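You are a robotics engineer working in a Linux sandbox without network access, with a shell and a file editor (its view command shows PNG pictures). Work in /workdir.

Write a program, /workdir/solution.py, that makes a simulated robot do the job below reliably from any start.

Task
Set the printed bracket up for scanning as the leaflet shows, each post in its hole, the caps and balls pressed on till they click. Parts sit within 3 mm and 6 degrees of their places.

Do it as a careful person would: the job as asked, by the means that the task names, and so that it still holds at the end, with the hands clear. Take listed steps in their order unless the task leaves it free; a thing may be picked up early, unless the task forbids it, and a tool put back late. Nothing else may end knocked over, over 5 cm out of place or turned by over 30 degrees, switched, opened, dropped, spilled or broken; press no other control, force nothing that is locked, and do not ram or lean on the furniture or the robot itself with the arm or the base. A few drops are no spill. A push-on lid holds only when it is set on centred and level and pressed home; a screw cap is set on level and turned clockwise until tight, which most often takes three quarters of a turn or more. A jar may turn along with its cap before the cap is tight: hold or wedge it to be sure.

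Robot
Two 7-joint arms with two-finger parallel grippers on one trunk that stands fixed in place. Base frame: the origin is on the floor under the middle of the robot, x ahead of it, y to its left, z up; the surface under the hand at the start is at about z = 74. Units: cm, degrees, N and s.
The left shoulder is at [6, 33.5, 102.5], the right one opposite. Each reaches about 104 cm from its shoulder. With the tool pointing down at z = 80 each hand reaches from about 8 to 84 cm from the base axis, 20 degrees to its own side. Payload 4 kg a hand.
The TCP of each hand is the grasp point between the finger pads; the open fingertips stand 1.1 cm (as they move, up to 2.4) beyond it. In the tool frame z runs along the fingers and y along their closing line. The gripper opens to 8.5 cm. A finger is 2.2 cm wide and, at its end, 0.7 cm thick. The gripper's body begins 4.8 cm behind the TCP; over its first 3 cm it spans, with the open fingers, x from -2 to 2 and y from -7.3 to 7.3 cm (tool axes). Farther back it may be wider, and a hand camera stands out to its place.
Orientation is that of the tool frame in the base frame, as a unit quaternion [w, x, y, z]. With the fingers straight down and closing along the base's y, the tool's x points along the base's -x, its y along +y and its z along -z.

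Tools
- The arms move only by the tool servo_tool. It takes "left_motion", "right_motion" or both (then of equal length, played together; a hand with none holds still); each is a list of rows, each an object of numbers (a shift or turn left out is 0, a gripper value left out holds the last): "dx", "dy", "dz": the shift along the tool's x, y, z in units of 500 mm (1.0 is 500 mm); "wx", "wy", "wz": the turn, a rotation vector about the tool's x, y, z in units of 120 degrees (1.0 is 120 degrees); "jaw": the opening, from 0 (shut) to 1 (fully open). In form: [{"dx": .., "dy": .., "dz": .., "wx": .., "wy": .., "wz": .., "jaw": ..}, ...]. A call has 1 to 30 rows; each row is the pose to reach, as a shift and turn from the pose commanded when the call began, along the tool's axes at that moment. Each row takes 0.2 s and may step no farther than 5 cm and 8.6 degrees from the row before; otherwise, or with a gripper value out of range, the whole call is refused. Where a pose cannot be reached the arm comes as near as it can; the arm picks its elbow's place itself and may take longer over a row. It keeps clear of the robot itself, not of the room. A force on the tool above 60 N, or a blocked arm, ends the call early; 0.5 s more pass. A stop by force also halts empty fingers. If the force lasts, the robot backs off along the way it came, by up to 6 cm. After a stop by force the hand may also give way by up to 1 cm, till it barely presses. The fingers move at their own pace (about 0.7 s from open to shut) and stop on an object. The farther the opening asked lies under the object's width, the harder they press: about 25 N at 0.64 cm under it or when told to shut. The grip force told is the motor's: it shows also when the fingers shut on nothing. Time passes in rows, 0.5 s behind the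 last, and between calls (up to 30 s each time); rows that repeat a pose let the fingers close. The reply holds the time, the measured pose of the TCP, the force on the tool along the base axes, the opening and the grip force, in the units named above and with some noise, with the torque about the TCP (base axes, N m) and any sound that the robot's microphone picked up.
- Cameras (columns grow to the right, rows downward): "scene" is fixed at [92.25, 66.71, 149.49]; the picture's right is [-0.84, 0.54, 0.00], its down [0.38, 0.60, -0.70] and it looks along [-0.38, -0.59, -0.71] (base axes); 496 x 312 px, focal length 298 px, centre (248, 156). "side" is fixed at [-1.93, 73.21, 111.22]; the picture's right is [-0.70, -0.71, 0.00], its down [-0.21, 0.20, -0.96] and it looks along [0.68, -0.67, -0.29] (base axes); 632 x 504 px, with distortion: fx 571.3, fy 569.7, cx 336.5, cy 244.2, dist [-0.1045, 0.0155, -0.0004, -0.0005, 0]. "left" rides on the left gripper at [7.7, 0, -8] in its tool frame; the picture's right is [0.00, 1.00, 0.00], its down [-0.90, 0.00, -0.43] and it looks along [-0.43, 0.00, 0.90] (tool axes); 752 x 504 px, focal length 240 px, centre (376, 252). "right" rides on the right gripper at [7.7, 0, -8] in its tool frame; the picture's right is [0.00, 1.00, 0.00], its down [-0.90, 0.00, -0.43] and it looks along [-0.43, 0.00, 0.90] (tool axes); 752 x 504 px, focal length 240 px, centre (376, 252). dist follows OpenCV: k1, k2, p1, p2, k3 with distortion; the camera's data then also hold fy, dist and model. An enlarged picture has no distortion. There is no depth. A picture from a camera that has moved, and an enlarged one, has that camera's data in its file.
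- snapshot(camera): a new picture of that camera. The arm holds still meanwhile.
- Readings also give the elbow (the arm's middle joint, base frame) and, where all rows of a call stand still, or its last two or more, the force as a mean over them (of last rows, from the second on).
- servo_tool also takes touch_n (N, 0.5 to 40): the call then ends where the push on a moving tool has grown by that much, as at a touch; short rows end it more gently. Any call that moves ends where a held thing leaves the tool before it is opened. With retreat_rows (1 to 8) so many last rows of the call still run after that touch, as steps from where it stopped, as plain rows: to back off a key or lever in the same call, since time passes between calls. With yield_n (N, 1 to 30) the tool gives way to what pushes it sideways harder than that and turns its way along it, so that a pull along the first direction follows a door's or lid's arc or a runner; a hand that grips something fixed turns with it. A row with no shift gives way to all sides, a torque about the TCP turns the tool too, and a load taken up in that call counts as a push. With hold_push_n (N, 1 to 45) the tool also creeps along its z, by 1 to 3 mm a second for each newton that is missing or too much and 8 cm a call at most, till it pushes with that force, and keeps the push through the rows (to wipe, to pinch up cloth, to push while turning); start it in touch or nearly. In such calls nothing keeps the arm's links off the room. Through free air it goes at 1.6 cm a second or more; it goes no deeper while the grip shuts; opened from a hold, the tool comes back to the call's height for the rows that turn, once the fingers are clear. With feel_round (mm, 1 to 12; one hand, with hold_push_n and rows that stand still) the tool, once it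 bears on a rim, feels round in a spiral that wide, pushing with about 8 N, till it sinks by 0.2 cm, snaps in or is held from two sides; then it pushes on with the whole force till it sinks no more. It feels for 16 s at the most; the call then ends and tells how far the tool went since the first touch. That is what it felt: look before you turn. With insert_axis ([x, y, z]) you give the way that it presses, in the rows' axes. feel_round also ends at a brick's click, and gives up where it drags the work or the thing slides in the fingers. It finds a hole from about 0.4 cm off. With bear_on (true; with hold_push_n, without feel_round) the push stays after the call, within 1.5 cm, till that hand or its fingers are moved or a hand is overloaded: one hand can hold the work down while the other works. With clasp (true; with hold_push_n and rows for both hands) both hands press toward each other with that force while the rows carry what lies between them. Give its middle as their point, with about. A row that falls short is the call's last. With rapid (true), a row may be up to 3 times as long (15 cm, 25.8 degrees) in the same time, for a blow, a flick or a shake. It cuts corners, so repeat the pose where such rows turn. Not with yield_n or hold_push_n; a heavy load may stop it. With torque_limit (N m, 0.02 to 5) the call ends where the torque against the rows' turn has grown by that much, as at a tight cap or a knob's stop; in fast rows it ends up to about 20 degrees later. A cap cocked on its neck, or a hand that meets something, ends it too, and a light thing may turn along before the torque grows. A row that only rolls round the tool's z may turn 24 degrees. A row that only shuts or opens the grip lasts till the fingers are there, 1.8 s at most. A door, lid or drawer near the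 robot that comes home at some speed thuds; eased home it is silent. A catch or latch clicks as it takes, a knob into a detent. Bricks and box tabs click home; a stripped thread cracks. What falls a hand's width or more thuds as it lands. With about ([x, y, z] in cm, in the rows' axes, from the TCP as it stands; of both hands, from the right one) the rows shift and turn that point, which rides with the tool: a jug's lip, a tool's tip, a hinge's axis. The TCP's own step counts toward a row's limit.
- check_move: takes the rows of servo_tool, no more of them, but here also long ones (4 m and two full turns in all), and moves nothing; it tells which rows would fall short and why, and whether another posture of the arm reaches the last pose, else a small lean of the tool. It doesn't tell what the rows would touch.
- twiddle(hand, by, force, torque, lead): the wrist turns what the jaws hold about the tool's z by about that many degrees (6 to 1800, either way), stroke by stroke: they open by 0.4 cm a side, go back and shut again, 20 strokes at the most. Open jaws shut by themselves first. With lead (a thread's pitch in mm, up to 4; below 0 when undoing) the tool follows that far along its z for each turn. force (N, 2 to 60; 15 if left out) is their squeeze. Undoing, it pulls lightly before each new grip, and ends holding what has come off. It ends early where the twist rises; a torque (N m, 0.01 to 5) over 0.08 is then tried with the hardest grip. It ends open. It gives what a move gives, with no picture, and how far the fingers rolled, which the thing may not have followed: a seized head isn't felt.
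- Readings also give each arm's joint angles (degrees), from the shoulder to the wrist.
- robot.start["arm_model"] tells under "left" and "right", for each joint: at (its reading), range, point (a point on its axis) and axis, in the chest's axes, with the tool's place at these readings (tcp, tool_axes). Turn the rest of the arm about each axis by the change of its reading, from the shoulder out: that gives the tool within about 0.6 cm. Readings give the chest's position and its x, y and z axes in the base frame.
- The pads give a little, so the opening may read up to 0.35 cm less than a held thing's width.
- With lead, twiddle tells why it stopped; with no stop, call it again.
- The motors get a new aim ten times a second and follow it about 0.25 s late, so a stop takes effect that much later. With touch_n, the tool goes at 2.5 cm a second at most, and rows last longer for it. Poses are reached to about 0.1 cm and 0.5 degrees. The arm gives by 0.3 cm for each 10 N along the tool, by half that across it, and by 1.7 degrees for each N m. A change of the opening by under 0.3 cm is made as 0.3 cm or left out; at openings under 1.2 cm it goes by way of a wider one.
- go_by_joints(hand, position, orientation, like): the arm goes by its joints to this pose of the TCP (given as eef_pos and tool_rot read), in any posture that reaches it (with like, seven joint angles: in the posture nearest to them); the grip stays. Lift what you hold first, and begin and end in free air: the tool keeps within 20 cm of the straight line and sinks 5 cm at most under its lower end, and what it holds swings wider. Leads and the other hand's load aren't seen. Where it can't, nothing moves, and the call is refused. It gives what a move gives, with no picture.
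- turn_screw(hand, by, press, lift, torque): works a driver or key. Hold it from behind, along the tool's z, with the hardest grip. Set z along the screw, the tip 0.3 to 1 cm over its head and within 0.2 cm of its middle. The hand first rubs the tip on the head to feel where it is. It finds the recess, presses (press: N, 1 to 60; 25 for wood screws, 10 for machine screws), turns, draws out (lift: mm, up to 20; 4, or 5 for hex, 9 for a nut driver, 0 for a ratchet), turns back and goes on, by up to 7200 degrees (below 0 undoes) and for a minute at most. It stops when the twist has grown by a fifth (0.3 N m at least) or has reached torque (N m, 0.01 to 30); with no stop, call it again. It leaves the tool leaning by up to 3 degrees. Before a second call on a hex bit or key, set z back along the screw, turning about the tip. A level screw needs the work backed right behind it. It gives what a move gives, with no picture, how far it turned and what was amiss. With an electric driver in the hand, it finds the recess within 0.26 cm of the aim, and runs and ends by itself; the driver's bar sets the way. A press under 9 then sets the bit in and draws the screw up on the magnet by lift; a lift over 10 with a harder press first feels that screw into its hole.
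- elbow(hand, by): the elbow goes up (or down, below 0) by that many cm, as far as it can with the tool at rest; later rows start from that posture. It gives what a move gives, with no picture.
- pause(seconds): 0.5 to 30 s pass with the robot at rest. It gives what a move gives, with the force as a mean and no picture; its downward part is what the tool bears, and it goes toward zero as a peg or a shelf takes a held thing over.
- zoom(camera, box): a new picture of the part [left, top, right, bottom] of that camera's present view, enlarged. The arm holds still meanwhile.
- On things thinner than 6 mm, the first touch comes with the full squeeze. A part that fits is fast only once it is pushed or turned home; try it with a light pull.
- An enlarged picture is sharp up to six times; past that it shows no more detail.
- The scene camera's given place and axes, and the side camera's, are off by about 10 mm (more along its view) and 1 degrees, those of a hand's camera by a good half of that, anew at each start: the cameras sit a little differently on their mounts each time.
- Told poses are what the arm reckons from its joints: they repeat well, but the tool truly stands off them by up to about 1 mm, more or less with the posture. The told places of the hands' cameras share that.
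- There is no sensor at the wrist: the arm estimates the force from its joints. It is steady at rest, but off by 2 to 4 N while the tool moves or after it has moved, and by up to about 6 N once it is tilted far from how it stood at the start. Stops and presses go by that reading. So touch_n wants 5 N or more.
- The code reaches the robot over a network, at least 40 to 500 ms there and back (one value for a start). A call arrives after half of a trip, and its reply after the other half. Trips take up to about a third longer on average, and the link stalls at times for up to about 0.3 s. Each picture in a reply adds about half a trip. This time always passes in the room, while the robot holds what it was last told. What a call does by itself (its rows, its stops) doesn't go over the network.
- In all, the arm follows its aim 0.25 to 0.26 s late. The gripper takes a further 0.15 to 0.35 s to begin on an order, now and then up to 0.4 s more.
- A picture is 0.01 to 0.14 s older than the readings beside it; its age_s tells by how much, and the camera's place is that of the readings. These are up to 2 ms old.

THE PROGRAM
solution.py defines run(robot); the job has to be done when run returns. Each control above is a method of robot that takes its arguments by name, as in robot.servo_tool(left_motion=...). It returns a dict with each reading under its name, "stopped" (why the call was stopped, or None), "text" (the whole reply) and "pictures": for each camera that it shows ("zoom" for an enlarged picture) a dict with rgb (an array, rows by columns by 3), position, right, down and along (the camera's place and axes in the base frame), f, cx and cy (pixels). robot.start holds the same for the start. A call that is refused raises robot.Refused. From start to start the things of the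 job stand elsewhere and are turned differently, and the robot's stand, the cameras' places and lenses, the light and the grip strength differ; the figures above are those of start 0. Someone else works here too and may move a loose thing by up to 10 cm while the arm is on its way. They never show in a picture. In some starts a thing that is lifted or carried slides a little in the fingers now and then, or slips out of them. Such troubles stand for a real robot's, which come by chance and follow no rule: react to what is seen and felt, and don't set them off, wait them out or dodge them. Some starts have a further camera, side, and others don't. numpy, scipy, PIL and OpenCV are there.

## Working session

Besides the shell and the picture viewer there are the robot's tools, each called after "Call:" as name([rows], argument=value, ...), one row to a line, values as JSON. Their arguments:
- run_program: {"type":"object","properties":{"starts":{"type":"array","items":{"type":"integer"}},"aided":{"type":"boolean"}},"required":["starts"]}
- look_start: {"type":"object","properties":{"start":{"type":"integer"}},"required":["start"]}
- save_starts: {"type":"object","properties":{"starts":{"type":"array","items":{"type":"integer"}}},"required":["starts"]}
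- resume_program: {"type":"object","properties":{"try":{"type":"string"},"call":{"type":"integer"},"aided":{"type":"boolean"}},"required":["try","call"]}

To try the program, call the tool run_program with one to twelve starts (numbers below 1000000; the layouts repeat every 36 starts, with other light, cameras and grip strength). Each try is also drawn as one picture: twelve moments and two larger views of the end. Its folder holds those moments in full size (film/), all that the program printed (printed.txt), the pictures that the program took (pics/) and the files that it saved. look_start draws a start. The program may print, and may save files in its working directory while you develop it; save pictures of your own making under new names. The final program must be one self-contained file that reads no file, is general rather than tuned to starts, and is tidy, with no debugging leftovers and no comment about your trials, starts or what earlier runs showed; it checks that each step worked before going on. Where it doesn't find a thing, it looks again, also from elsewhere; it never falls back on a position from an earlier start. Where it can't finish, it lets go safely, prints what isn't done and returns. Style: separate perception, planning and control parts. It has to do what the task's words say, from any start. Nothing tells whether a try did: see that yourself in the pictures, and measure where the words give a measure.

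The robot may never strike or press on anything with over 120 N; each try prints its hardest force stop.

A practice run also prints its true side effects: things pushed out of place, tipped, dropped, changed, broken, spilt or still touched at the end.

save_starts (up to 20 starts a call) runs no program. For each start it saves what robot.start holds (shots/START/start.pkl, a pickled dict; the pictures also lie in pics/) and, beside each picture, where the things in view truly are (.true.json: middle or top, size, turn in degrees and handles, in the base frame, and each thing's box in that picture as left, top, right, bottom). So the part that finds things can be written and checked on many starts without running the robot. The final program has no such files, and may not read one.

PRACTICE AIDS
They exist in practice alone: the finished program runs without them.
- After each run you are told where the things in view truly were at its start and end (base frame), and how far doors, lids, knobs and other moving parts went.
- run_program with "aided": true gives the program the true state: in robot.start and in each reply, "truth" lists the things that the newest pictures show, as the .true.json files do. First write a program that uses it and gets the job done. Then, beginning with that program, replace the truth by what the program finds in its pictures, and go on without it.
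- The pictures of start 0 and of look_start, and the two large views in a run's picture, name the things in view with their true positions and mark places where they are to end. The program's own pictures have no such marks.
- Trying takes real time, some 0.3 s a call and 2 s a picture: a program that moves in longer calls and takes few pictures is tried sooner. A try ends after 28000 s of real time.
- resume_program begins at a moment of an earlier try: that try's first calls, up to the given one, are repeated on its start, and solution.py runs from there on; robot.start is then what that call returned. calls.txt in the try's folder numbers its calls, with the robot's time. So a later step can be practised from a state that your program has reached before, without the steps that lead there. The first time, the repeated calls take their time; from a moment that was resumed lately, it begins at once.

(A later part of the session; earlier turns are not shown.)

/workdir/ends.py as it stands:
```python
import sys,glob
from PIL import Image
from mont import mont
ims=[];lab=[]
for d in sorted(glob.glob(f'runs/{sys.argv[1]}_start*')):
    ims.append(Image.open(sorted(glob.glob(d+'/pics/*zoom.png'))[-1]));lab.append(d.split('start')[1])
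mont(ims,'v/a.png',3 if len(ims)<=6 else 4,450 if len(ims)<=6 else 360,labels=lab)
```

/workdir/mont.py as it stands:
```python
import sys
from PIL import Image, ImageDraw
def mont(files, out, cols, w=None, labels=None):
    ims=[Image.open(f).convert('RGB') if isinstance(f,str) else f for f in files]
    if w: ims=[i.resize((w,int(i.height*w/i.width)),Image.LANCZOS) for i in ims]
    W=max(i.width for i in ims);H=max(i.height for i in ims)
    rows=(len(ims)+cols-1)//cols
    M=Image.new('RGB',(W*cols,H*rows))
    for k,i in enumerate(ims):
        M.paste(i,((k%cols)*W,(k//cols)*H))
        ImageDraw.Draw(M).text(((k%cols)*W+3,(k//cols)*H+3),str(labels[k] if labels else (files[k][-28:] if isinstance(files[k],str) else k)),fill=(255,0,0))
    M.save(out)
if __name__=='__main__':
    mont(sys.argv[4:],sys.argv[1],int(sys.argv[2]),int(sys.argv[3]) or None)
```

Call:
run_program(starts=[155,156,157,158,159,160])

```text
start 155: the program ran to its end; ended at 685 s after 345 calls; force stops 0; side effects: none; picture: runs/038_start155/film.png
truly, at the start (base frame, cm): hole plate middle [54.9, -0.4, 75.0], turned -172.0 degrees; rest post middle [69.6, 37.9, 76.1], turned -151.0 degrees; rest post middle [71.2, 4.7, 76.1], turned -25.0 degrees; rest post middle [55.3, 49.9, 76.1], turned 33.0 degrees; clamp post middle [54.3, 14.4, 76.9], turned -144.0 degrees; clamp post middle [63.9, 19.2, 76.9], turned -164.0 degrees; printed bracket middle [70.7, 27.6, 75.7], turned -88.0 degrees; clamp strap middle [42.9, -32.2, 74.5], turned 102.0 degrees; long stem middle [53.1, -22.9, 79.2], turned -72.0 degrees; long stem middle [55.9, -31.6, 79.2], turned -72.0 degrees; short stem middle [73.8, -14.6, 76.5], turned -58.0 degrees; target drum middle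 [51.0, -15.3, 75.9], turned -175.0 degrees; clamp cap middle [39.9, 36.0, 74.8], turned -122.0 degrees; clamp cap middle [80.0, 22.6, 74.8], turned -128.0 degrees; reference ball middle [71.9, -21.3, 75.3], turned 177.0 degrees; reference ball middle [74.3, -6.2, 75.3], turned 100.0 degrees
truly, at the end (base frame, cm): hole plate middle [54.9, -0.4, 75.0], turned -172.0 degrees; rest post middle [58.8, 2.2, 76.9], turned -175.0 degrees; rest post middle [55.8, -6.7, 76.9], turned -33.0 degrees; rest post middle [50.5, 1.1, 76.9], turned -20.0 degrees; clamp post middle [51.0, -3.1, 77.7], turned -167.0 degrees; clamp post middle [59.4, -2.0, 77.7], turned 175.0 degrees; printed bracket middle [55.2, -2.4, 79.5], turned -173.0 degrees; clamp strap middle [55.2, -2.5, 79.1], turned 7.0 degrees; long stem middle [64.1, -5.6, 79.4], turned -50.0 degrees; long stem middle [46.3, 0.5, 79.4], turned -20.0 degrees; short stem middle [58.2, 6.3, 77.3], turned -22.0 degrees; target drum middle [47.4, -7.8, 76.7], turned 177.0 degrees; clamp cap middle [51.0, -3.1, 80.4], turned 154.0 degrees; clamp cap middle [59.4, -2.0, 80.4], turned -150.0 degrees; reference ball middle [46.3, 0.5, 85.0], turned -92.0 degrees; reference ball middle [58.2, 6.3, 80.8], turned 156.0 degrees
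16 of 16 parts are on their seats.

start 156: the program ran to its end; ended at 634 s after 319 calls; force stops 0; side effects: none; picture: runs/038_start156/film.png
truly, at the start (base frame, cm): hole plate middle [68.5, -2.7, 75.0], turned 173.0 degrees; rest post middle [74.5, 15.8, 76.1], turned 142.0 degrees; rest post middle [64.6, 31.5, 76.1], turned 148.0 degrees; rest post middle [64.6, 38.2, 76.1], turned -59.0 degrees; clamp post middle [44.6, 3.5, 76.9], turned -121.0 degrees; clamp post middle [47.7, -13.9, 76.9], turned -137.0 degrees; printed bracket middle [83.2, 29.2, 75.7], turned -116.0 degrees; clamp strap middle [55.6, -35.3, 74.5], turned -102.0 degrees; long stem middle [47.1, -25.1, 79.2], turned -86.0 degrees; long stem middle [47.7, -34.2, 79.2], turned -86.0 degrees; short stem middle [73.8, -28.8, 76.5], turned -52.0 degrees; target drum middle [59.4, -45.3, 75.9], turned 158.0 degrees; clamp cap middle [47.7, 27.7, 74.8], turned 98.0 degrees; clamp cap middle [69.3, 15.2, 74.8], turned -83.0 degrees; reference ball middle [63.5, -33.9, 75.3], turned -31.0 degrees; reference ball middle [45.4, -4.2, 75.3], turned 141.0 degrees
truly, at the end (base frame, cm): hole plate middle [68.5, -2.7, 75.0], turned 173.0 degrees; rest post middle [72.9, -1.2, 76.9], turned 150.0 degrees; rest post middle [64.6, -0.1, 76.9], turned 140.0 degrees; rest post middle [67.7, -9.0, 76.9], turned -142.0 degrees; clamp post middle [72.4, -5.3, 77.7], turned -174.0 degrees; clamp post middle [64.1, -4.3, 77.7], turned -86.0 degrees; printed bracket middle [68.2, -4.7, 79.5], turned 173.0 degrees; clamp strap middle [68.3, -4.8, 79.1], turned -7.0 degrees; long stem middle [60.4, 0.5, 79.4], turned -64.0 degrees; long stem middle [76.0, -10.0,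 79.4], turned -168.0 degrees; short stem middle [73.4, 3.0, 77.3], turned -60.0 degrees; target drum middle [59.4, -7.9, 76.7], turned 151.0 degrees; clamp cap middle [64.1, -4.3, 80.4], turned 0.0 degrees; clamp cap middle [72.4, -5.3, 80.4], turned -76.0 degrees; reference ball middle [76.0, -10.0, 85.0], turned -93.0 degrees; reference ball middle [73.4, 3.0, 80.8], turned 160.0 degrees
16 of 16 parts are on their seats.

start 157: the program ran to its end; ended at 696 s after 348 calls; force stops 0; side effects: none; picture: runs/038_start157/film.png
truly, at the start (base frame, cm): hole plate middle [52.3, -10.6, 75.0], turned 180.0 degrees; rest post middle [38.7, 6.4, 76.1], turned 141.0 degrees; rest post middle [50.3, 26.9, 76.1], turned -52.0 degrees; rest post middle [90.1, 33.2, 76.1], turned 53.0 degrees; clamp post middle [50.4, 19.5, 76.9], turned -178.0 degrees; clamp post middle [63.5, 1.6, 76.9], turned -179.0 degrees; printed bracket middle [76.5, 13.9, 75.7], turned -125.0 degrees; clamp strap middle [80.5, -1.8, 74.5], turned -142.0 degrees; long stem middle [55.3, -24.7, 79.2], turned -87.0 degrees; long stem middle [55.8, -33.9, 79.2], turned -87.0 degrees; short stem middle [66.8, -41.4, 76.5], turned -31.0 degrees; target drum middle [74.7, -14.1, 75.9], turned -3.0 degrees; clamp cap middle [52.6, 31.9, 74.8], turned 170.0 degrees; clamp cap middle [70.0, 32.4, 74.8], turned 13.0 degrees; reference ball middle [74.2, -31.5, 75.3], turned -85.0 degrees; reference ball middle [67.9, -29.0, 75.3], turned 108.0 degrees
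truly, at the end (base frame, cm): hole plate middle [52.3, -10.6, 75.0], turned 180.0 degrees; rest post middle [56.5, -8.5, 76.9], turned 95.0 degrees; rest post middle [48.1, -8.5, 76.9], turned -82.0 degrees; rest post middle [52.3, -16.9, 76.9], turned -38.0 degrees; clamp post middle [48.1, -12.7, 77.7], turned 63.0 degrees; clamp post middle [56.5, -12.8, 77.7], turned 165.0 degrees; printed bracket middle [52.3, -12.6, 79.5], turned 180.0 degrees; clamp strap middle [52.3, -12.7, 79.1], turned 0.0 degrees; long stem middle [43.9, -8.4, 79.4], turned -73.0 degrees; long stem middle [60.7, -16.9, 79.4], turned -72.0 degrees; short stem middle [56.6, -4.3, 77.3], turned 29.0 degrees; target drum middle [43.9, -16.8, 76.7], turned 117.0 degrees; clamp cap middle [48.1, -12.7, 80.4], turned 79.0 degrees; clamp cap middle [56.5, -12.8, 80.4], turned -33.0 degrees; reference ball middle [43.9, -8.4, 85.0], turned -75.0 degrees; reference ball middle [56.6, -4.3, 80.8], turned 135.0 degrees
Setback: the clamp post is not in the fingers.
16 of 16 parts are on their seats.

start 158: the program ran to its end; ended at 584 s after 316 calls; force stops 0; side effects: none; picture: runs/038_start158/film.png
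truly, at the start (base frame, cm): hole plate middle [66.5, -10.0, 75.0], turned -90.0 degrees; rest post middle [80.1, 31.4, 76.1], turned 131.0 degrees; rest post middle [52.4, -17.8, 76.1], turned -65.0 degrees; rest post middle [64.7, 35.6, 76.1], turned 156.0 degrees; clamp post middle [42.1, 15.2, 76.9], turned -24.0 degrees; clamp post middle [40.8, 9.4, 76.9], turned 62.0 degrees; printed bracket middle [73.5, 14.6, 75.7], turned -97.0 degrees; clamp strap middle [59.5, -40.5, 74.5], turned 13.0 degrees; long stem middle [48.2, -31.0, 79.2], turned -85.0 degrees; long stem middle [48.9, -40.2, 79.2], turned -85.0 degrees; short stem middle [71.1, -27.9, 76.5], turned 109.0 degrees; target drum middle [68.8, -38.1, 75.9], turned -177.0 degrees; clamp cap middle [48.3, 0.0, 74.8], turned 75.0 degrees; clamp cap middle [86.8, 9.8, 74.8], turned -164.0 degrees; reference ball middle [76.2, -34.3, 75.3], turned -77.0 degrees; reference ball middle [74.4, -43.1, 75.3], turned 46.0 degrees
truly, at the end (base frame, cm): hole plate middle [66.5, -10.0, 75.0], turned -90.0 degrees; rest post middle [72.8, -9.9, 76.9], turned 123.0 degrees; rest post middle [64.4, -5.8, 76.9], turned -64.0 degrees; rest post middle [64.4, -14.1, 76.9], turned -173.0 degrees; clamp post middle [68.6, -14.2, 77.7], turned -68.0 degrees; clamp post middle [68.6, -5.7, 77.7], turned -27.0 degrees; printed bracket middle [68.4, -9.9, 79.5], turned -90.0 degrees; clamp strap middle [68.6, -9.9, 79.1], turned 90.0 degrees; long stem middle [72.8, -1.5, 79.4], turned -175.0 degrees; long stem middle [64.4, -18.4, 79.4], turned -70.0 degrees; short stem middle [60.2, -5.8, 77.3], turned 169.0 degrees; target drum middle [72.8, -18.4, 76.7], turned -132.0 degrees; clamp cap middle [68.6, -5.7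, 80.4], turned 45.0 degrees; clamp cap middle [68.6, -14.2, 80.4], turned 151.0 degrees; reference ball middle [64.4, -18.4, 85.0], turned -120.0 degrees; reference ball middle [60.2, -5.8, 80.8], turned 138.0 degrees
16 of 16 parts are on their seats.

start 159: the program ran to its end; ended at 676 s after 328 calls; force stops 0; side effects: none; picture: runs/038_start159/film.png
truly, at the start (base frame, cm): hole plate middle [64.0, 4.7, 75.0], turned -93.0 degrees; rest post middle [65.3, 47.2, 76.1], turned -18.0 degrees; rest post middle [47.8, 23.1, 76.1], turned -68.0 degrees; rest post middle [47.0, 39.5, 76.1], turned -10.0 degrees; clamp post middle [50.1, 1.3, 76.9], turned 5.0 degrees; clamp post middle [78.7, 38.0, 76.9], turned 56.0 degrees; printed bracket middle [69.6, 26.0, 75.7], turned -106.0 degrees; clamp strap middle [74.6, -16.2, 74.5], turned -146.0 degrees; long stem middle [53.1, -17.9, 79.2], turned -88.0 degrees; long stem middle [53.4, -27.1, 79.2], turned -88.0 degrees; short stem middle [59.9, -29.9, 76.5], turned 16.0 degrees; target drum middle [65.7, -23.5, 75.9], turned -89.0 degrees; clamp cap middle [59.1, 41.4, 74.8], turned 168.0 degrees; clamp cap middle [81.1, 43.3, 74.8], turned -5.0 degrees; reference ball middle [36.1, -18.1, 75.3], turned -161.0 degrees; reference ball middle [77.8, -0.4, 75.3], turned 159.0 degrees
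truly, at the end (base frame, cm): hole plate middle [64.0, 4.7, 75.0], turned -93.0 degrees; rest post middle [62.1, 9.0, 76.9], turned -35.0 degrees; rest post middle [70.3, 4.4, 76.9], turned 19.0 degrees; rest post middle [61.8, 0.6, 76.9], turned -73.0 degrees; clamp post middle [66.4, 8.8, 77.7], turned -13.0 degrees; clamp post middle [66.0, 0.4, 77.7], turned 23.0 degrees; printed bracket middle [66.1, 4.6, 79.5], turned -92.0 degrees; clamp strap middle [66.2, 4.6, 79.1], turned -93.0 degrees; long stem middle [61.6, -3.6, 79.4], turned -61.0 degrees; long stem middle [70.7, 12.8, 79.4], turned 15.0 degrees; short stem middle [57.9, 9.2, 77.3], turned -2.0 degrees; target drum middle [70.0, -4.0, 76.7], turned -77.0 degrees; clamp cap middle [66.4, 8.8, 80.4], turned 122.0 degrees; clamp cap middle [66.0, 0.4, 80.4], turned -38.0 degrees; reference ball middle [57.9, 9.2, 80.8], turned -135.0 degrees; reference ball middle [70.7, 12.8, 85.0], turned 99.0 degrees
16 of 16 parts are on their seats.

start 160: the program ran to its end; ended at 709 s after 377 calls; force stops 0; side effects: none; picture: runs/038_start160/film.png
truly, at the start (base frame, cm): hole plate middle [46.8, 3.8, 75.0], turned 14.0 degrees; rest post middle [67.1, 13.6, 76.1], turned 7.0 degrees; rest post middle [70.4, 7.5, 76.1], turned -113.0 degrees; rest post middle [79.8, 0.3, 76.1], turned 31.0 degrees; clamp post middle [73.6, 32.8, 76.9], turned 76.0 degrees; clamp post middle [69.1, -3.1, 76.9], turned 180.0 degrees; printed bracket middle [43.2, 30.8, 75.7], turned 76.0 degrees; clamp strap middle [68.3, -16.3, 74.5], turned -8.0 degrees; long stem middle [54.7, -22.4, 79.2], turned -88.0 degrees; long stem middle [55.0, -31.6, 79.2], turned -88.0 degrees; short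 stem middle [79.2, -5.1, 76.5], turned -35.0 degrees; target drum middle [45.9, -33.4, 75.9], turned -117.0 degrees; clamp cap middle [67.7, 47.3, 74.8], turned -66.0 degrees; clamp cap middle [74.0, 2.3, 74.8], turned -4.0 degrees; reference ball middle [73.6, -32.4, 75.3], turned -41.0 degrees; reference ball middle [54.1, -13.8, 75.3], turned -44.0 degrees
truly, at the end (base frame, cm): hole plate middle [46.8, 3.8, 75.0], turned 14.0 degrees; rest post middle [43.2, 0.8, 76.9], turned -9.0 degrees; rest post middle [51.4, 2.8, 76.9], turned -113.0 degrees; rest post middle [45.2, 9.9, 76.9], turned -60.0 degrees; clamp post middle [42.2, 4.9, 77.7], turned 60.0 degrees; clamp post middle [50.4, 6.9, 77.7], turned 179.0 degrees; printed bracket middle [46.3, 5.7, 79.5], turned 14.0 degrees; clamp strap middle [46.3, 5.9, 79.1], turned 13.0 degrees; long stem middle [55.4, 3.8, 79.4], turned -45.0 degrees; long stem middle [37.1, 7.9, 79.4], turned -14.0 degrees; short stem middle [44.2, -3.3, 77.3], turned -63.0 degrees; target drum middle [53.4, 12.0, 76.7], turned 18.0 degrees; clamp cap middle [42.2, 4.9, 80.4], turned -111.0 degrees; clamp cap middle [50.4, 6.9, 80.4], turned -65.0 degrees; reference ball middle [55.4, 3.8, 85.0], turned -71.0 degrees; reference ball middle [44.2, -3.3, 80.8], turned -46.0 degrees
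Setback: the short stem is not in the fingers.
16 of 16 parts are on their seats.
```

```bash
cd /workdir && python ends.py 038
```

```text
(no output)
```

View /workdir/v/a.png

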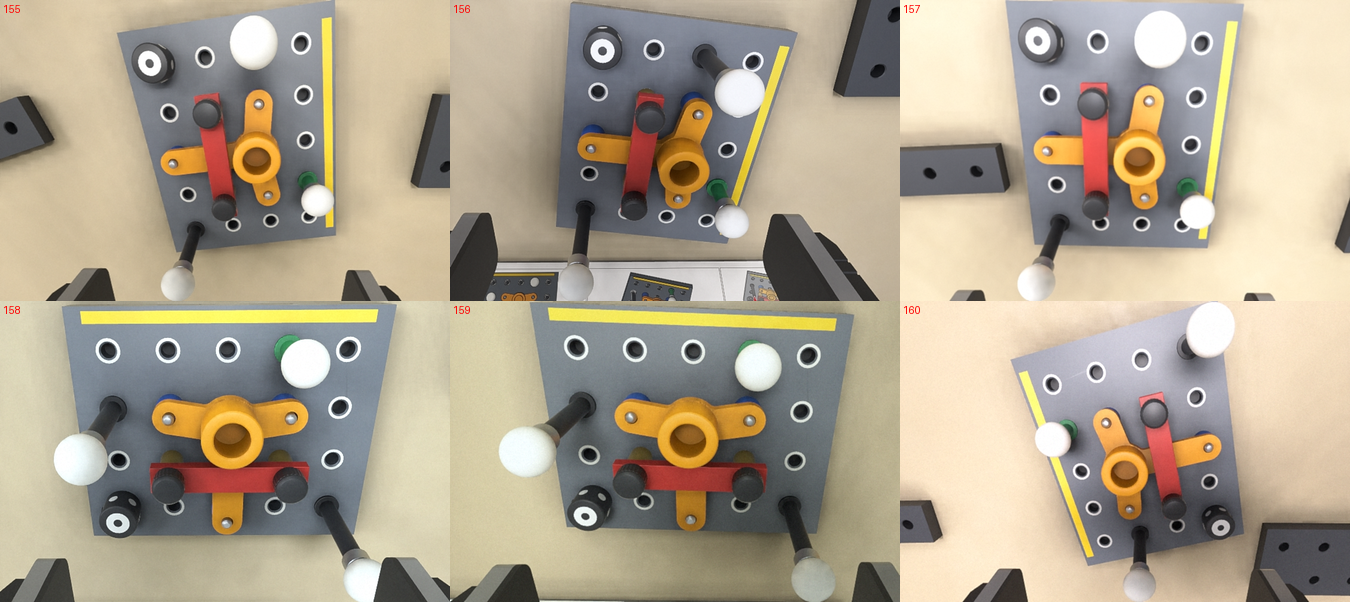

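Call:
run_program(starts=[161,162,163,164,180,181])

```text
start 161: the program ran to its end; ended at 686 s after 352 calls; force stops 0; side effects: none; picture: runs/039_start161/film.png
truly, at the start (base frame, cm): hole plate middle [66.8, -0.4, 75.0], turned -75.0 degrees; rest post middle [66.4, 33.9, 76.1], turned 165.0 degrees; rest post middle [45.7, 11.9, 76.1], turned 47.0 degrees; rest post middle [63.8, 28.0, 75.1], turned -109.0 degrees; clamp post middle [72.3, 39.2, 76.9], turned -31.0 degrees; clamp post middle [51.0, 38.4, 76.9], turned -39.0 degrees; printed bracket middle [70.5, 21.7, 75.7], turned -87.0 degrees; clamp strap middle [40.0, -2.4, 74.5], turned 31.0 degrees; long stem middle [53.7, -19.4, 79.2], turned -76.0 degrees; long stem middle [56.0, -28.3, 79.2], turned -76.0 degrees; short stem middle [66.1, -30.6, 76.5], turned -168.0 degrees; target drum middle [44.4, -26.9, 75.9], turned -135.0 degrees; clamp cap middle [41.6, 21.1, 74.8], turned 126.0 degrees; clamp cap middle [73.7, 45.0, 74.8], turned -94.0 degrees; reference ball middle [72.7, -37.7, 75.3], turned 62.0 degrees; reference ball middle [73.2, -27.9, 75.3], turned -85.0 degrees
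truly, at the end (base frame, cm): hole plate middle [66.8, -0.4, 75.0], turned -75.0 degrees; rest post middle [63.6, 3.1, 76.9], turned 136.0 degrees; rest post middle [65.8, -5.0, 76.9], turned 2.0 degrees; rest post middle [72.8, 1.3, 76.9], turned -168.0 degrees; clamp post middle [67.7, 4.2, 77.7], turned -75.0 degrees; clamp post middle [69.9, -3.8, 77.7], turned -158.0 degrees; printed bracket middle [68.7, 0.2, 79.5], turned -75.0 degrees; clamp strap middle [68.8, 0.2, 79.1], turned 105.0 degrees; long stem middle [70.6, 9.4, 79.4], turned -45.0 degrees; long stem middle [67.0, -9.0, 79.4], turned -76.0 degrees; short stem middle [59.6, 2.0, 77.3], turned -152.0 degrees; target drum middle [75.1, -6.8, 76.7], turned 16.0 degrees; clamp cap middle [69.9, -3.8, 80.6], turned -121.0 degrees; clamp cap middle [67.7, 4.2, 80.4], turned -139.0 degrees; reference ball middle [59.6, 2.0, 80.8], turned 136.0 degrees; reference ball middle [67.0, -9.0, 85.0], turned -106.0 degrees
16 of 16 parts are on their seats.

start 162: the program ran to its end; ended at 716 s after 340 calls; force stops 0; side effects: none; picture: runs/039_start162/film.png
truly, at the start (base frame, cm): hole plate middle [68.3, 7.8, 75.0], turned -98.0 degrees; rest post middle [79.1, 31.8, 76.1], turned -127.0 degrees; rest post middle [70.0, 35.8, 76.1], turned -101.0 degrees; rest post middle [45.2, 5.7, 76.1], turned -50.0 degrees; clamp post middle [72.3, 25.3, 76.9], turned 97.0 degrees; clamp post middle [45.8, 36.8, 76.9], turned -29.0 degrees; printed bracket middle [42.8, 18.9, 75.7], turned 53.0 degrees; clamp strap middle [48.4, -8.4, 74.5], turned -134.0 degrees; long stem middle [56.3, -19.2, 79.2], turned -92.0 degrees; long stem middle [56.0, -28.4, 79.2], turned -92.0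 degrees; short stem middle [70.7, -11.6, 76.5], turned -59.0 degrees; target drum middle [76.1, -32.1, 75.9], turned 133.0 degrees; clamp cap middle [84.6, 34.5, 74.8], turned -68.0 degrees; clamp cap middle [58.4, 43.2, 74.8], turned -128.0 degrees; reference ball middle [82.4, -24.9, 75.3], turned -152.0 degrees; reference ball middle [67.0, -34.3, 75.3], turned 84.0 degrees
truly, at the end (base frame, cm): hole plate middle [68.3, 7.8, 75.0], turned -98.0 degrees; rest post middle [74.6, 7.0, 76.9], turned -150.0 degrees; rest post middle [66.8, 12.2, 76.9], turned -124.0 degrees; rest post middle [65.7, 3.9, 76.9], turned -28.0 degrees; clamp post middle [71.0, 11.7, 77.7], turned 107.0 degrees; clamp post middle [69.9, 3.3, 77.7], turned -171.0 degrees; printed bracket middle [70.3, 7.6, 79.5], turned -97.0 degrees; clamp strap middle [70.5, 7.5, 79.1], turned -98.0 degrees; long stem middle [65.2, -0.3, 79.4], turned -100.0 degrees; long stem middle [75.7, 15.3, 79.4], turned -129.0 degrees; short stem middle [62.6, 12.8, 77.3], turned 8.0 degrees; target drum middle [73.5, -1.4, 76.7], turned 140.0 degrees; clamp cap middle [69.9, 3.3, 80.4], turned -90.0 degrees; clamp cap middle [71.0, 11.7, 80.4], turned -163.0 degrees; reference ball middle [75.7, 15.3, 85.0], turned -119.0 degrees; reference ball middle [62.6, 12.8, 80.8], turned 155.0 degrees
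16 of 16 parts are on their seats.

start 163: the program ran to its end; ended at 662 s after 327 calls; force stops 0; side effects: none; picture: runs/039_start163/film.png
truly, at the start (base frame, cm): hole plate middle [42.2, 5.5, 75.0], turned -60.0 degrees; rest post middle [70.9, 29.0, 76.1], turned 65.0 degrees; rest post middle [69.7, 39.5, 76.1], turned -21.0 degrees; rest post middle [62.6, 40.1, 76.1], turned 112.0 degrees; clamp post middle [76.0, 23.8, 76.9], turned 170.0 degrees; clamp post middle [65.5, 30.4, 76.9], turned -91.0 degrees; printed bracket middle [83.6, 33.3, 75.7], turned -5.0 degrees; clamp strap middle [70.0, 1.7, 74.5], turned 105.0 degrees; long stem middle [47.9, -13.8, 79.2], turned -85.0 degrees; long stem middle [48.8, -22.9, 79.2], turned -85.0 degrees; short stem middle [61.2, -15.3, 76.5], turned -19.0 degrees; target drum middle [58.7, -32.0, 75.9], turned 124.0 degrees; clamp cap middle [73.3, 10.5, 74.8], turned 123.0 degrees; clamp cap middle [52.7, 43.2, 74.8], turned 110.0 degrees; reference ball middle [62.8, -6.2, 75.3], turned 61.0 degrees; reference ball middle [53.5, -35.2, 75.3], turned -88.0 degrees
truly, at the end (base frame, cm): hole plate middle [42.2, 5.5, 75.0], turned -60.0 degrees; rest post middle [42.4, 0.8, 76.9], turned 35.0 degrees; rest post middle [38.3, 8.2, 76.9], turned -34.0 degrees; rest post middle [47.7, 8.7, 76.9], turned 82.0 degrees; clamp post middle [46.1, 2.9, 77.7], turned 125.0 degrees; clamp post middle [42.0, 10.2, 77.7], turned -91.0 degrees; printed bracket middle [43.9, 6.5, 79.5], turned -60.0 degrees; clamp strap middle [44.0, 6.5, 79.1], turned 120.0 degrees; long stem middle [44.5, -2.8, 79.4], turned -86.0 degrees; long stem middle [43.5, 16.0, 79.4], turned -55.0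 degrees; short stem middle [34.6, 6.1, 77.3], turned 64.0 degrees; target drum middle [51.9, 1.4, 76.7], turned 154.0 degrees; clamp cap middle [46.1, 2.9, 80.4], turned 109.0 degrees; clamp cap middle [42.0, 10.2, 80.4], turned 54.0 degrees; reference ball middle [34.6, 6.1, 80.8], turned 132.0 degrees; reference ball middle [44.5, -2.8, 85.0], turned -84.0 degrees
Setback: the bracket is not in the fingers.
16 of 16 parts are on their seats.

start 164: the program ran to its end; ended at 895 s after 392 calls; force stops 0; side effects: none; picture: runs/039_start164/film.png
truly, at the start (base frame, cm): hole plate middle [69.3, 8.8, 75.0], turned -104.0 degrees; rest post middle [65.9, 50.7, 76.1], turned -37.0 degrees; rest post middle [85.2, 11.8, 76.1], turned -157.0 degrees; rest post middle [56.4, 24.1, 75.1], turned -19.0 degrees; clamp post middle [74.2, 46.6, 76.9], turned -27.0 degrees; clamp post middle [41.7, 24.4, 76.9], turned -88.0 degrees; printed bracket middle [75.7, 31.6, 75.7], turned 122.0 degrees; clamp strap middle [68.3, -24.3, 74.5], turned 103.0 degrees; long stem middle [57.5, -10.1, 79.2], turned -90.0 degrees; long stem middle [57.5, -19.3, 79.2], turned -90.0 degrees; short stem middle [53.5, -3.4, 76.5], turned -22.0 degrees; target drum middle [77.1, -15.8, 75.9], turned 147.0 degrees; clamp cap middle [68.5, 57.8, 74.8], turned 8.0 degrees; clamp cap middle [84.8, 45.8, 74.8], turned 164.0 degrees; reference ball middle [47.6, 9.5, 75.3], turned -99.0 degrees; reference ball middle [47.9, -7.1, 75.3], turned -64.0 degrees
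truly, at the end (base frame, cm): hole plate middle [69.3, 8.8, 75.0], turned -104.0 degrees; rest post middle [75.4, 7.2, 76.9], turned 117.0 degrees; rest post middle [68.3, 13.4, 76.9], turned 143.0 degrees; rest post middle [66.2, 5.3, 76.9], turned -134.0 degrees; clamp post middle [72.3, 12.4, 77.7], turned -41.0 degrees; clamp post middle [70.3, 4.2, 77.7], turned 138.0 degrees; printed bracket middle [71.2, 8.3, 79.5], turned -104.0 degrees; clamp strap middle [71.3, 8.3, 79.1], turned 76.0 degrees; long stem middle [65.2, 1.2, 79.4], turned -74.0 degrees; long stem middle [77.5, 15.4, 79.4], turned -59.0 degrees; short stem middle [64.2, 14.4, 77.3], turned -23.0 degrees; target drum middle [73.3, -0.9, 76.7], turned 162.0 degrees; clamp cap middle [72.3, 12.4, 80.4], turned -67.0 degrees; clamp cap middle [70.3, 4.2, 80.4], turned 134.0 degrees; reference ball middle [77.5, 15.4, 85.0], turned -148.0 degrees; reference ball middle [64.2, 14.4, 80.8], turned -107.0 degrees
Setback: the rest post is not in the fingers.
Setback: it found no way there; nothing moved.
Setback: there is no way to take a rest post.
Setback: there is no way to take a rest post.
16 of 16 parts are on their seats.

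start 180: the program ran to its end; ended at 736 s after 356 calls; force stops 0; side effects: none; picture: runs/039_start180/film.png
truly, at the start (base frame, cm): hole plate middle [62.9, -1.2, 75.0], turned -94.0 degrees; rest post middle [68.7, 47.0, 76.1], turned -120.0 degrees; rest post middle [87.3, 21.6, 76.1], turned -54.0 degrees; rest post middle [43.1, 19.5, 76.1], turned 137.0 degrees; clamp post middle [39.9, 6.3, 76.9], turned 137.0 degrees; clamp post middle [69.2, 32.3, 76.9], turned 14.0 degrees; printed bracket middle [86.6, 34.3, 75.7], turned -109.0 degrees; clamp strap middle [69.8, -22.2, 74.5], turned 125.0 degrees; long stem middle [56.3, -24.4, 79.2], turned -84.0 degrees; long stem middle [57.2, -33.5, 79.2], turned -84.0 degrees; short stem middle [65.9, -31.2, 76.5], turned -167.0 degrees; target drum middle [47.4, -45.3, 75.9], turned -125.0 degrees; clamp cap middle [64.8, 17.3, 74.8], turned -154.0 degrees; clamp cap middle [59.1, 45.1, 74.8], turned -146.0 degrees; reference ball middle [48.2, -26.0, 75.3], turned -151.0 degrees; reference ball middle [52.5, -18.4, 75.3], turned -79.0 degrees
truly, at the end (base frame, cm): hole plate middle [62.9, -1.2, 75.0], turned -94.0 degrees; rest post middle [61.0, 3.1, 76.9], turned -152.0 degrees; rest post middle [69.2, -1.6, 76.9], turned -90.0 degrees; rest post middle [60.5, -5.3, 76.9], turned 59.0 degrees; clamp post middle [64.7, -5.5, 77.7], turned 40.0 degrees; clamp post middle [65.2, 2.8, 77.7], turned -49.0 degrees; printed bracket middle [64.9, -1.4, 79.5], turned -94.0 degrees; clamp strap middle [64.9, -1.4, 79.1], turned -93.0 degrees; long stem middle [69.7, 6.8, 79.4], turned -132.0 degrees; long stem middle [60.3, -9.4, 79.4], turned -73.0 degrees; short stem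 middle [56.9, 3.4, 77.3], turned -141.0 degrees; target drum middle [68.6, -10.0, 76.7], turned -139.0 degrees; clamp cap middle [65.2, 2.8, 80.4], turned -157.0 degrees; clamp cap middle [64.7, -5.5, 80.4], turned -165.0 degrees; reference ball middle [69.7, 6.8, 85.0], turned -110.0 degrees; reference ball middle [56.9, 3.4, 80.8], turned -96.0 degrees
Setback: the bracket is not in the fingers.
Setback: the target drum is not in the fingers.
16 of 16 parts are on their seats.

start 181: the program ran to its end; ended at 634 s after 333 calls; force stops 0; side effects: none; picture: runs/039_start181/film.png
truly, at the start (base frame, cm): hole plate middle [65.6, -7.4, 75.0], turned -83.0 degrees; rest post middle [59.1, 8.4, 76.1], turned -18.0 degrees; rest post middle [51.3, 32.8, 76.1], turned -78.0 degrees; rest post middle [47.2, -1.8, 76.1], turned 125.0 degrees; clamp post middle [80.7, 40.8, 76.9], turned -143.0 degrees; clamp post middle [42.2, 0.3, 76.9], turned 152.0 degrees; printed bracket middle [72.9, 21.5, 75.7], turned -154.0 degrees; clamp strap middle [71.8, -37.0, 74.5], turned 8.0 degrees; long stem middle [56.0, -25.5, 79.2], turned -87.0 degrees; long stem middle [56.4, -34.7, 79.2], turned -87.0 degrees; short stem middle [68.9, -48.9, 76.5], turned 166.0 degrees; target drum middle [67.0, -25.2, 75.9], turned 71.0 degrees; clamp cap middle [79.8, -8.9, 74.8], turned -180.0 degrees; clamp cap middle [65.5, 8.2, 74.8], turned -160.0 degrees; reference ball middle [48.7, -37.3, 75.3], turned 59.0 degrees; reference ball middle [46.3, -9.8, 75.3], turned 177.0 degrees
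truly, at the end (base frame, cm): hole plate middle [65.6, -7.4, 75.0], turned -83.0 degrees; rest post middle [63.0, -3.4, 76.9], turned -41.0 degrees; rest post middle [71.9, -6.7, 76.9], turned -162.0 degrees; rest post middle [64.0, -11.8, 76.9], turned 72.0 degrees; clamp post middle [68.2, -11.3, 77.7], turned 178.0 degrees; clamp post middle [67.2, -3.0, 77.7], turned 114.0 degrees; printed bracket middle [67.5, -7.2, 79.5], turned -83.0 degrees; clamp strap middle [67.7, -7.1, 79.1], turned 97.0 degrees; long stem middle [64.5, -16.0, 79.4], turned -81.0 degrees; long stem middle [70.9, 1.7, 79.4], turned -6.0 degrees; short stem middle [58.8, -3.9, 77.3], turned -142.0 degrees; target drum middle [72.8, -15.0, 76.7], turned 78.0 degrees; clamp cap middle [68.2, -11.3, 80.4], turned 127.0 degrees; clamp cap middle [67.2, -3.0, 80.4], turned 178.0 degrees; reference ball middle [58.8, -3.9, 80.8], turned 159.0 degrees; reference ball middle [64.5, -16.0, 85.0], turned -175.0 degrees
16 of 16 parts are on their seats.
```

```bash
cd /workdir && python ends.py 039; ls runs/039_start161 runs/039_start161/film; grep -n -i "click" runs/039_start161/calls.txt | head -20; wc -l runs/039_start161/calls.txt; head -5 runs/039_start161/calls.txt | cut -c1-300
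```

```text
runs/039_start161:
calls.txt
film
film.png
pics
printed.txt
solution.py

runs/039_start161/film:
00_0s.png
01_30s.png
02_61s.png
03_101s.png
04_134s.png
05_172s.png
06_223s.png
07_279s.png
08_353s.png
09_440s.png
10_548s.png
11_686s.png
352 runs/039_start161/calls.txt
1 9.4 s servo_tool
2 12.2 s servo_tool
3 12.4 s snapshot
4 17.2 s servo_tool
5 17.3 s snapshot
```

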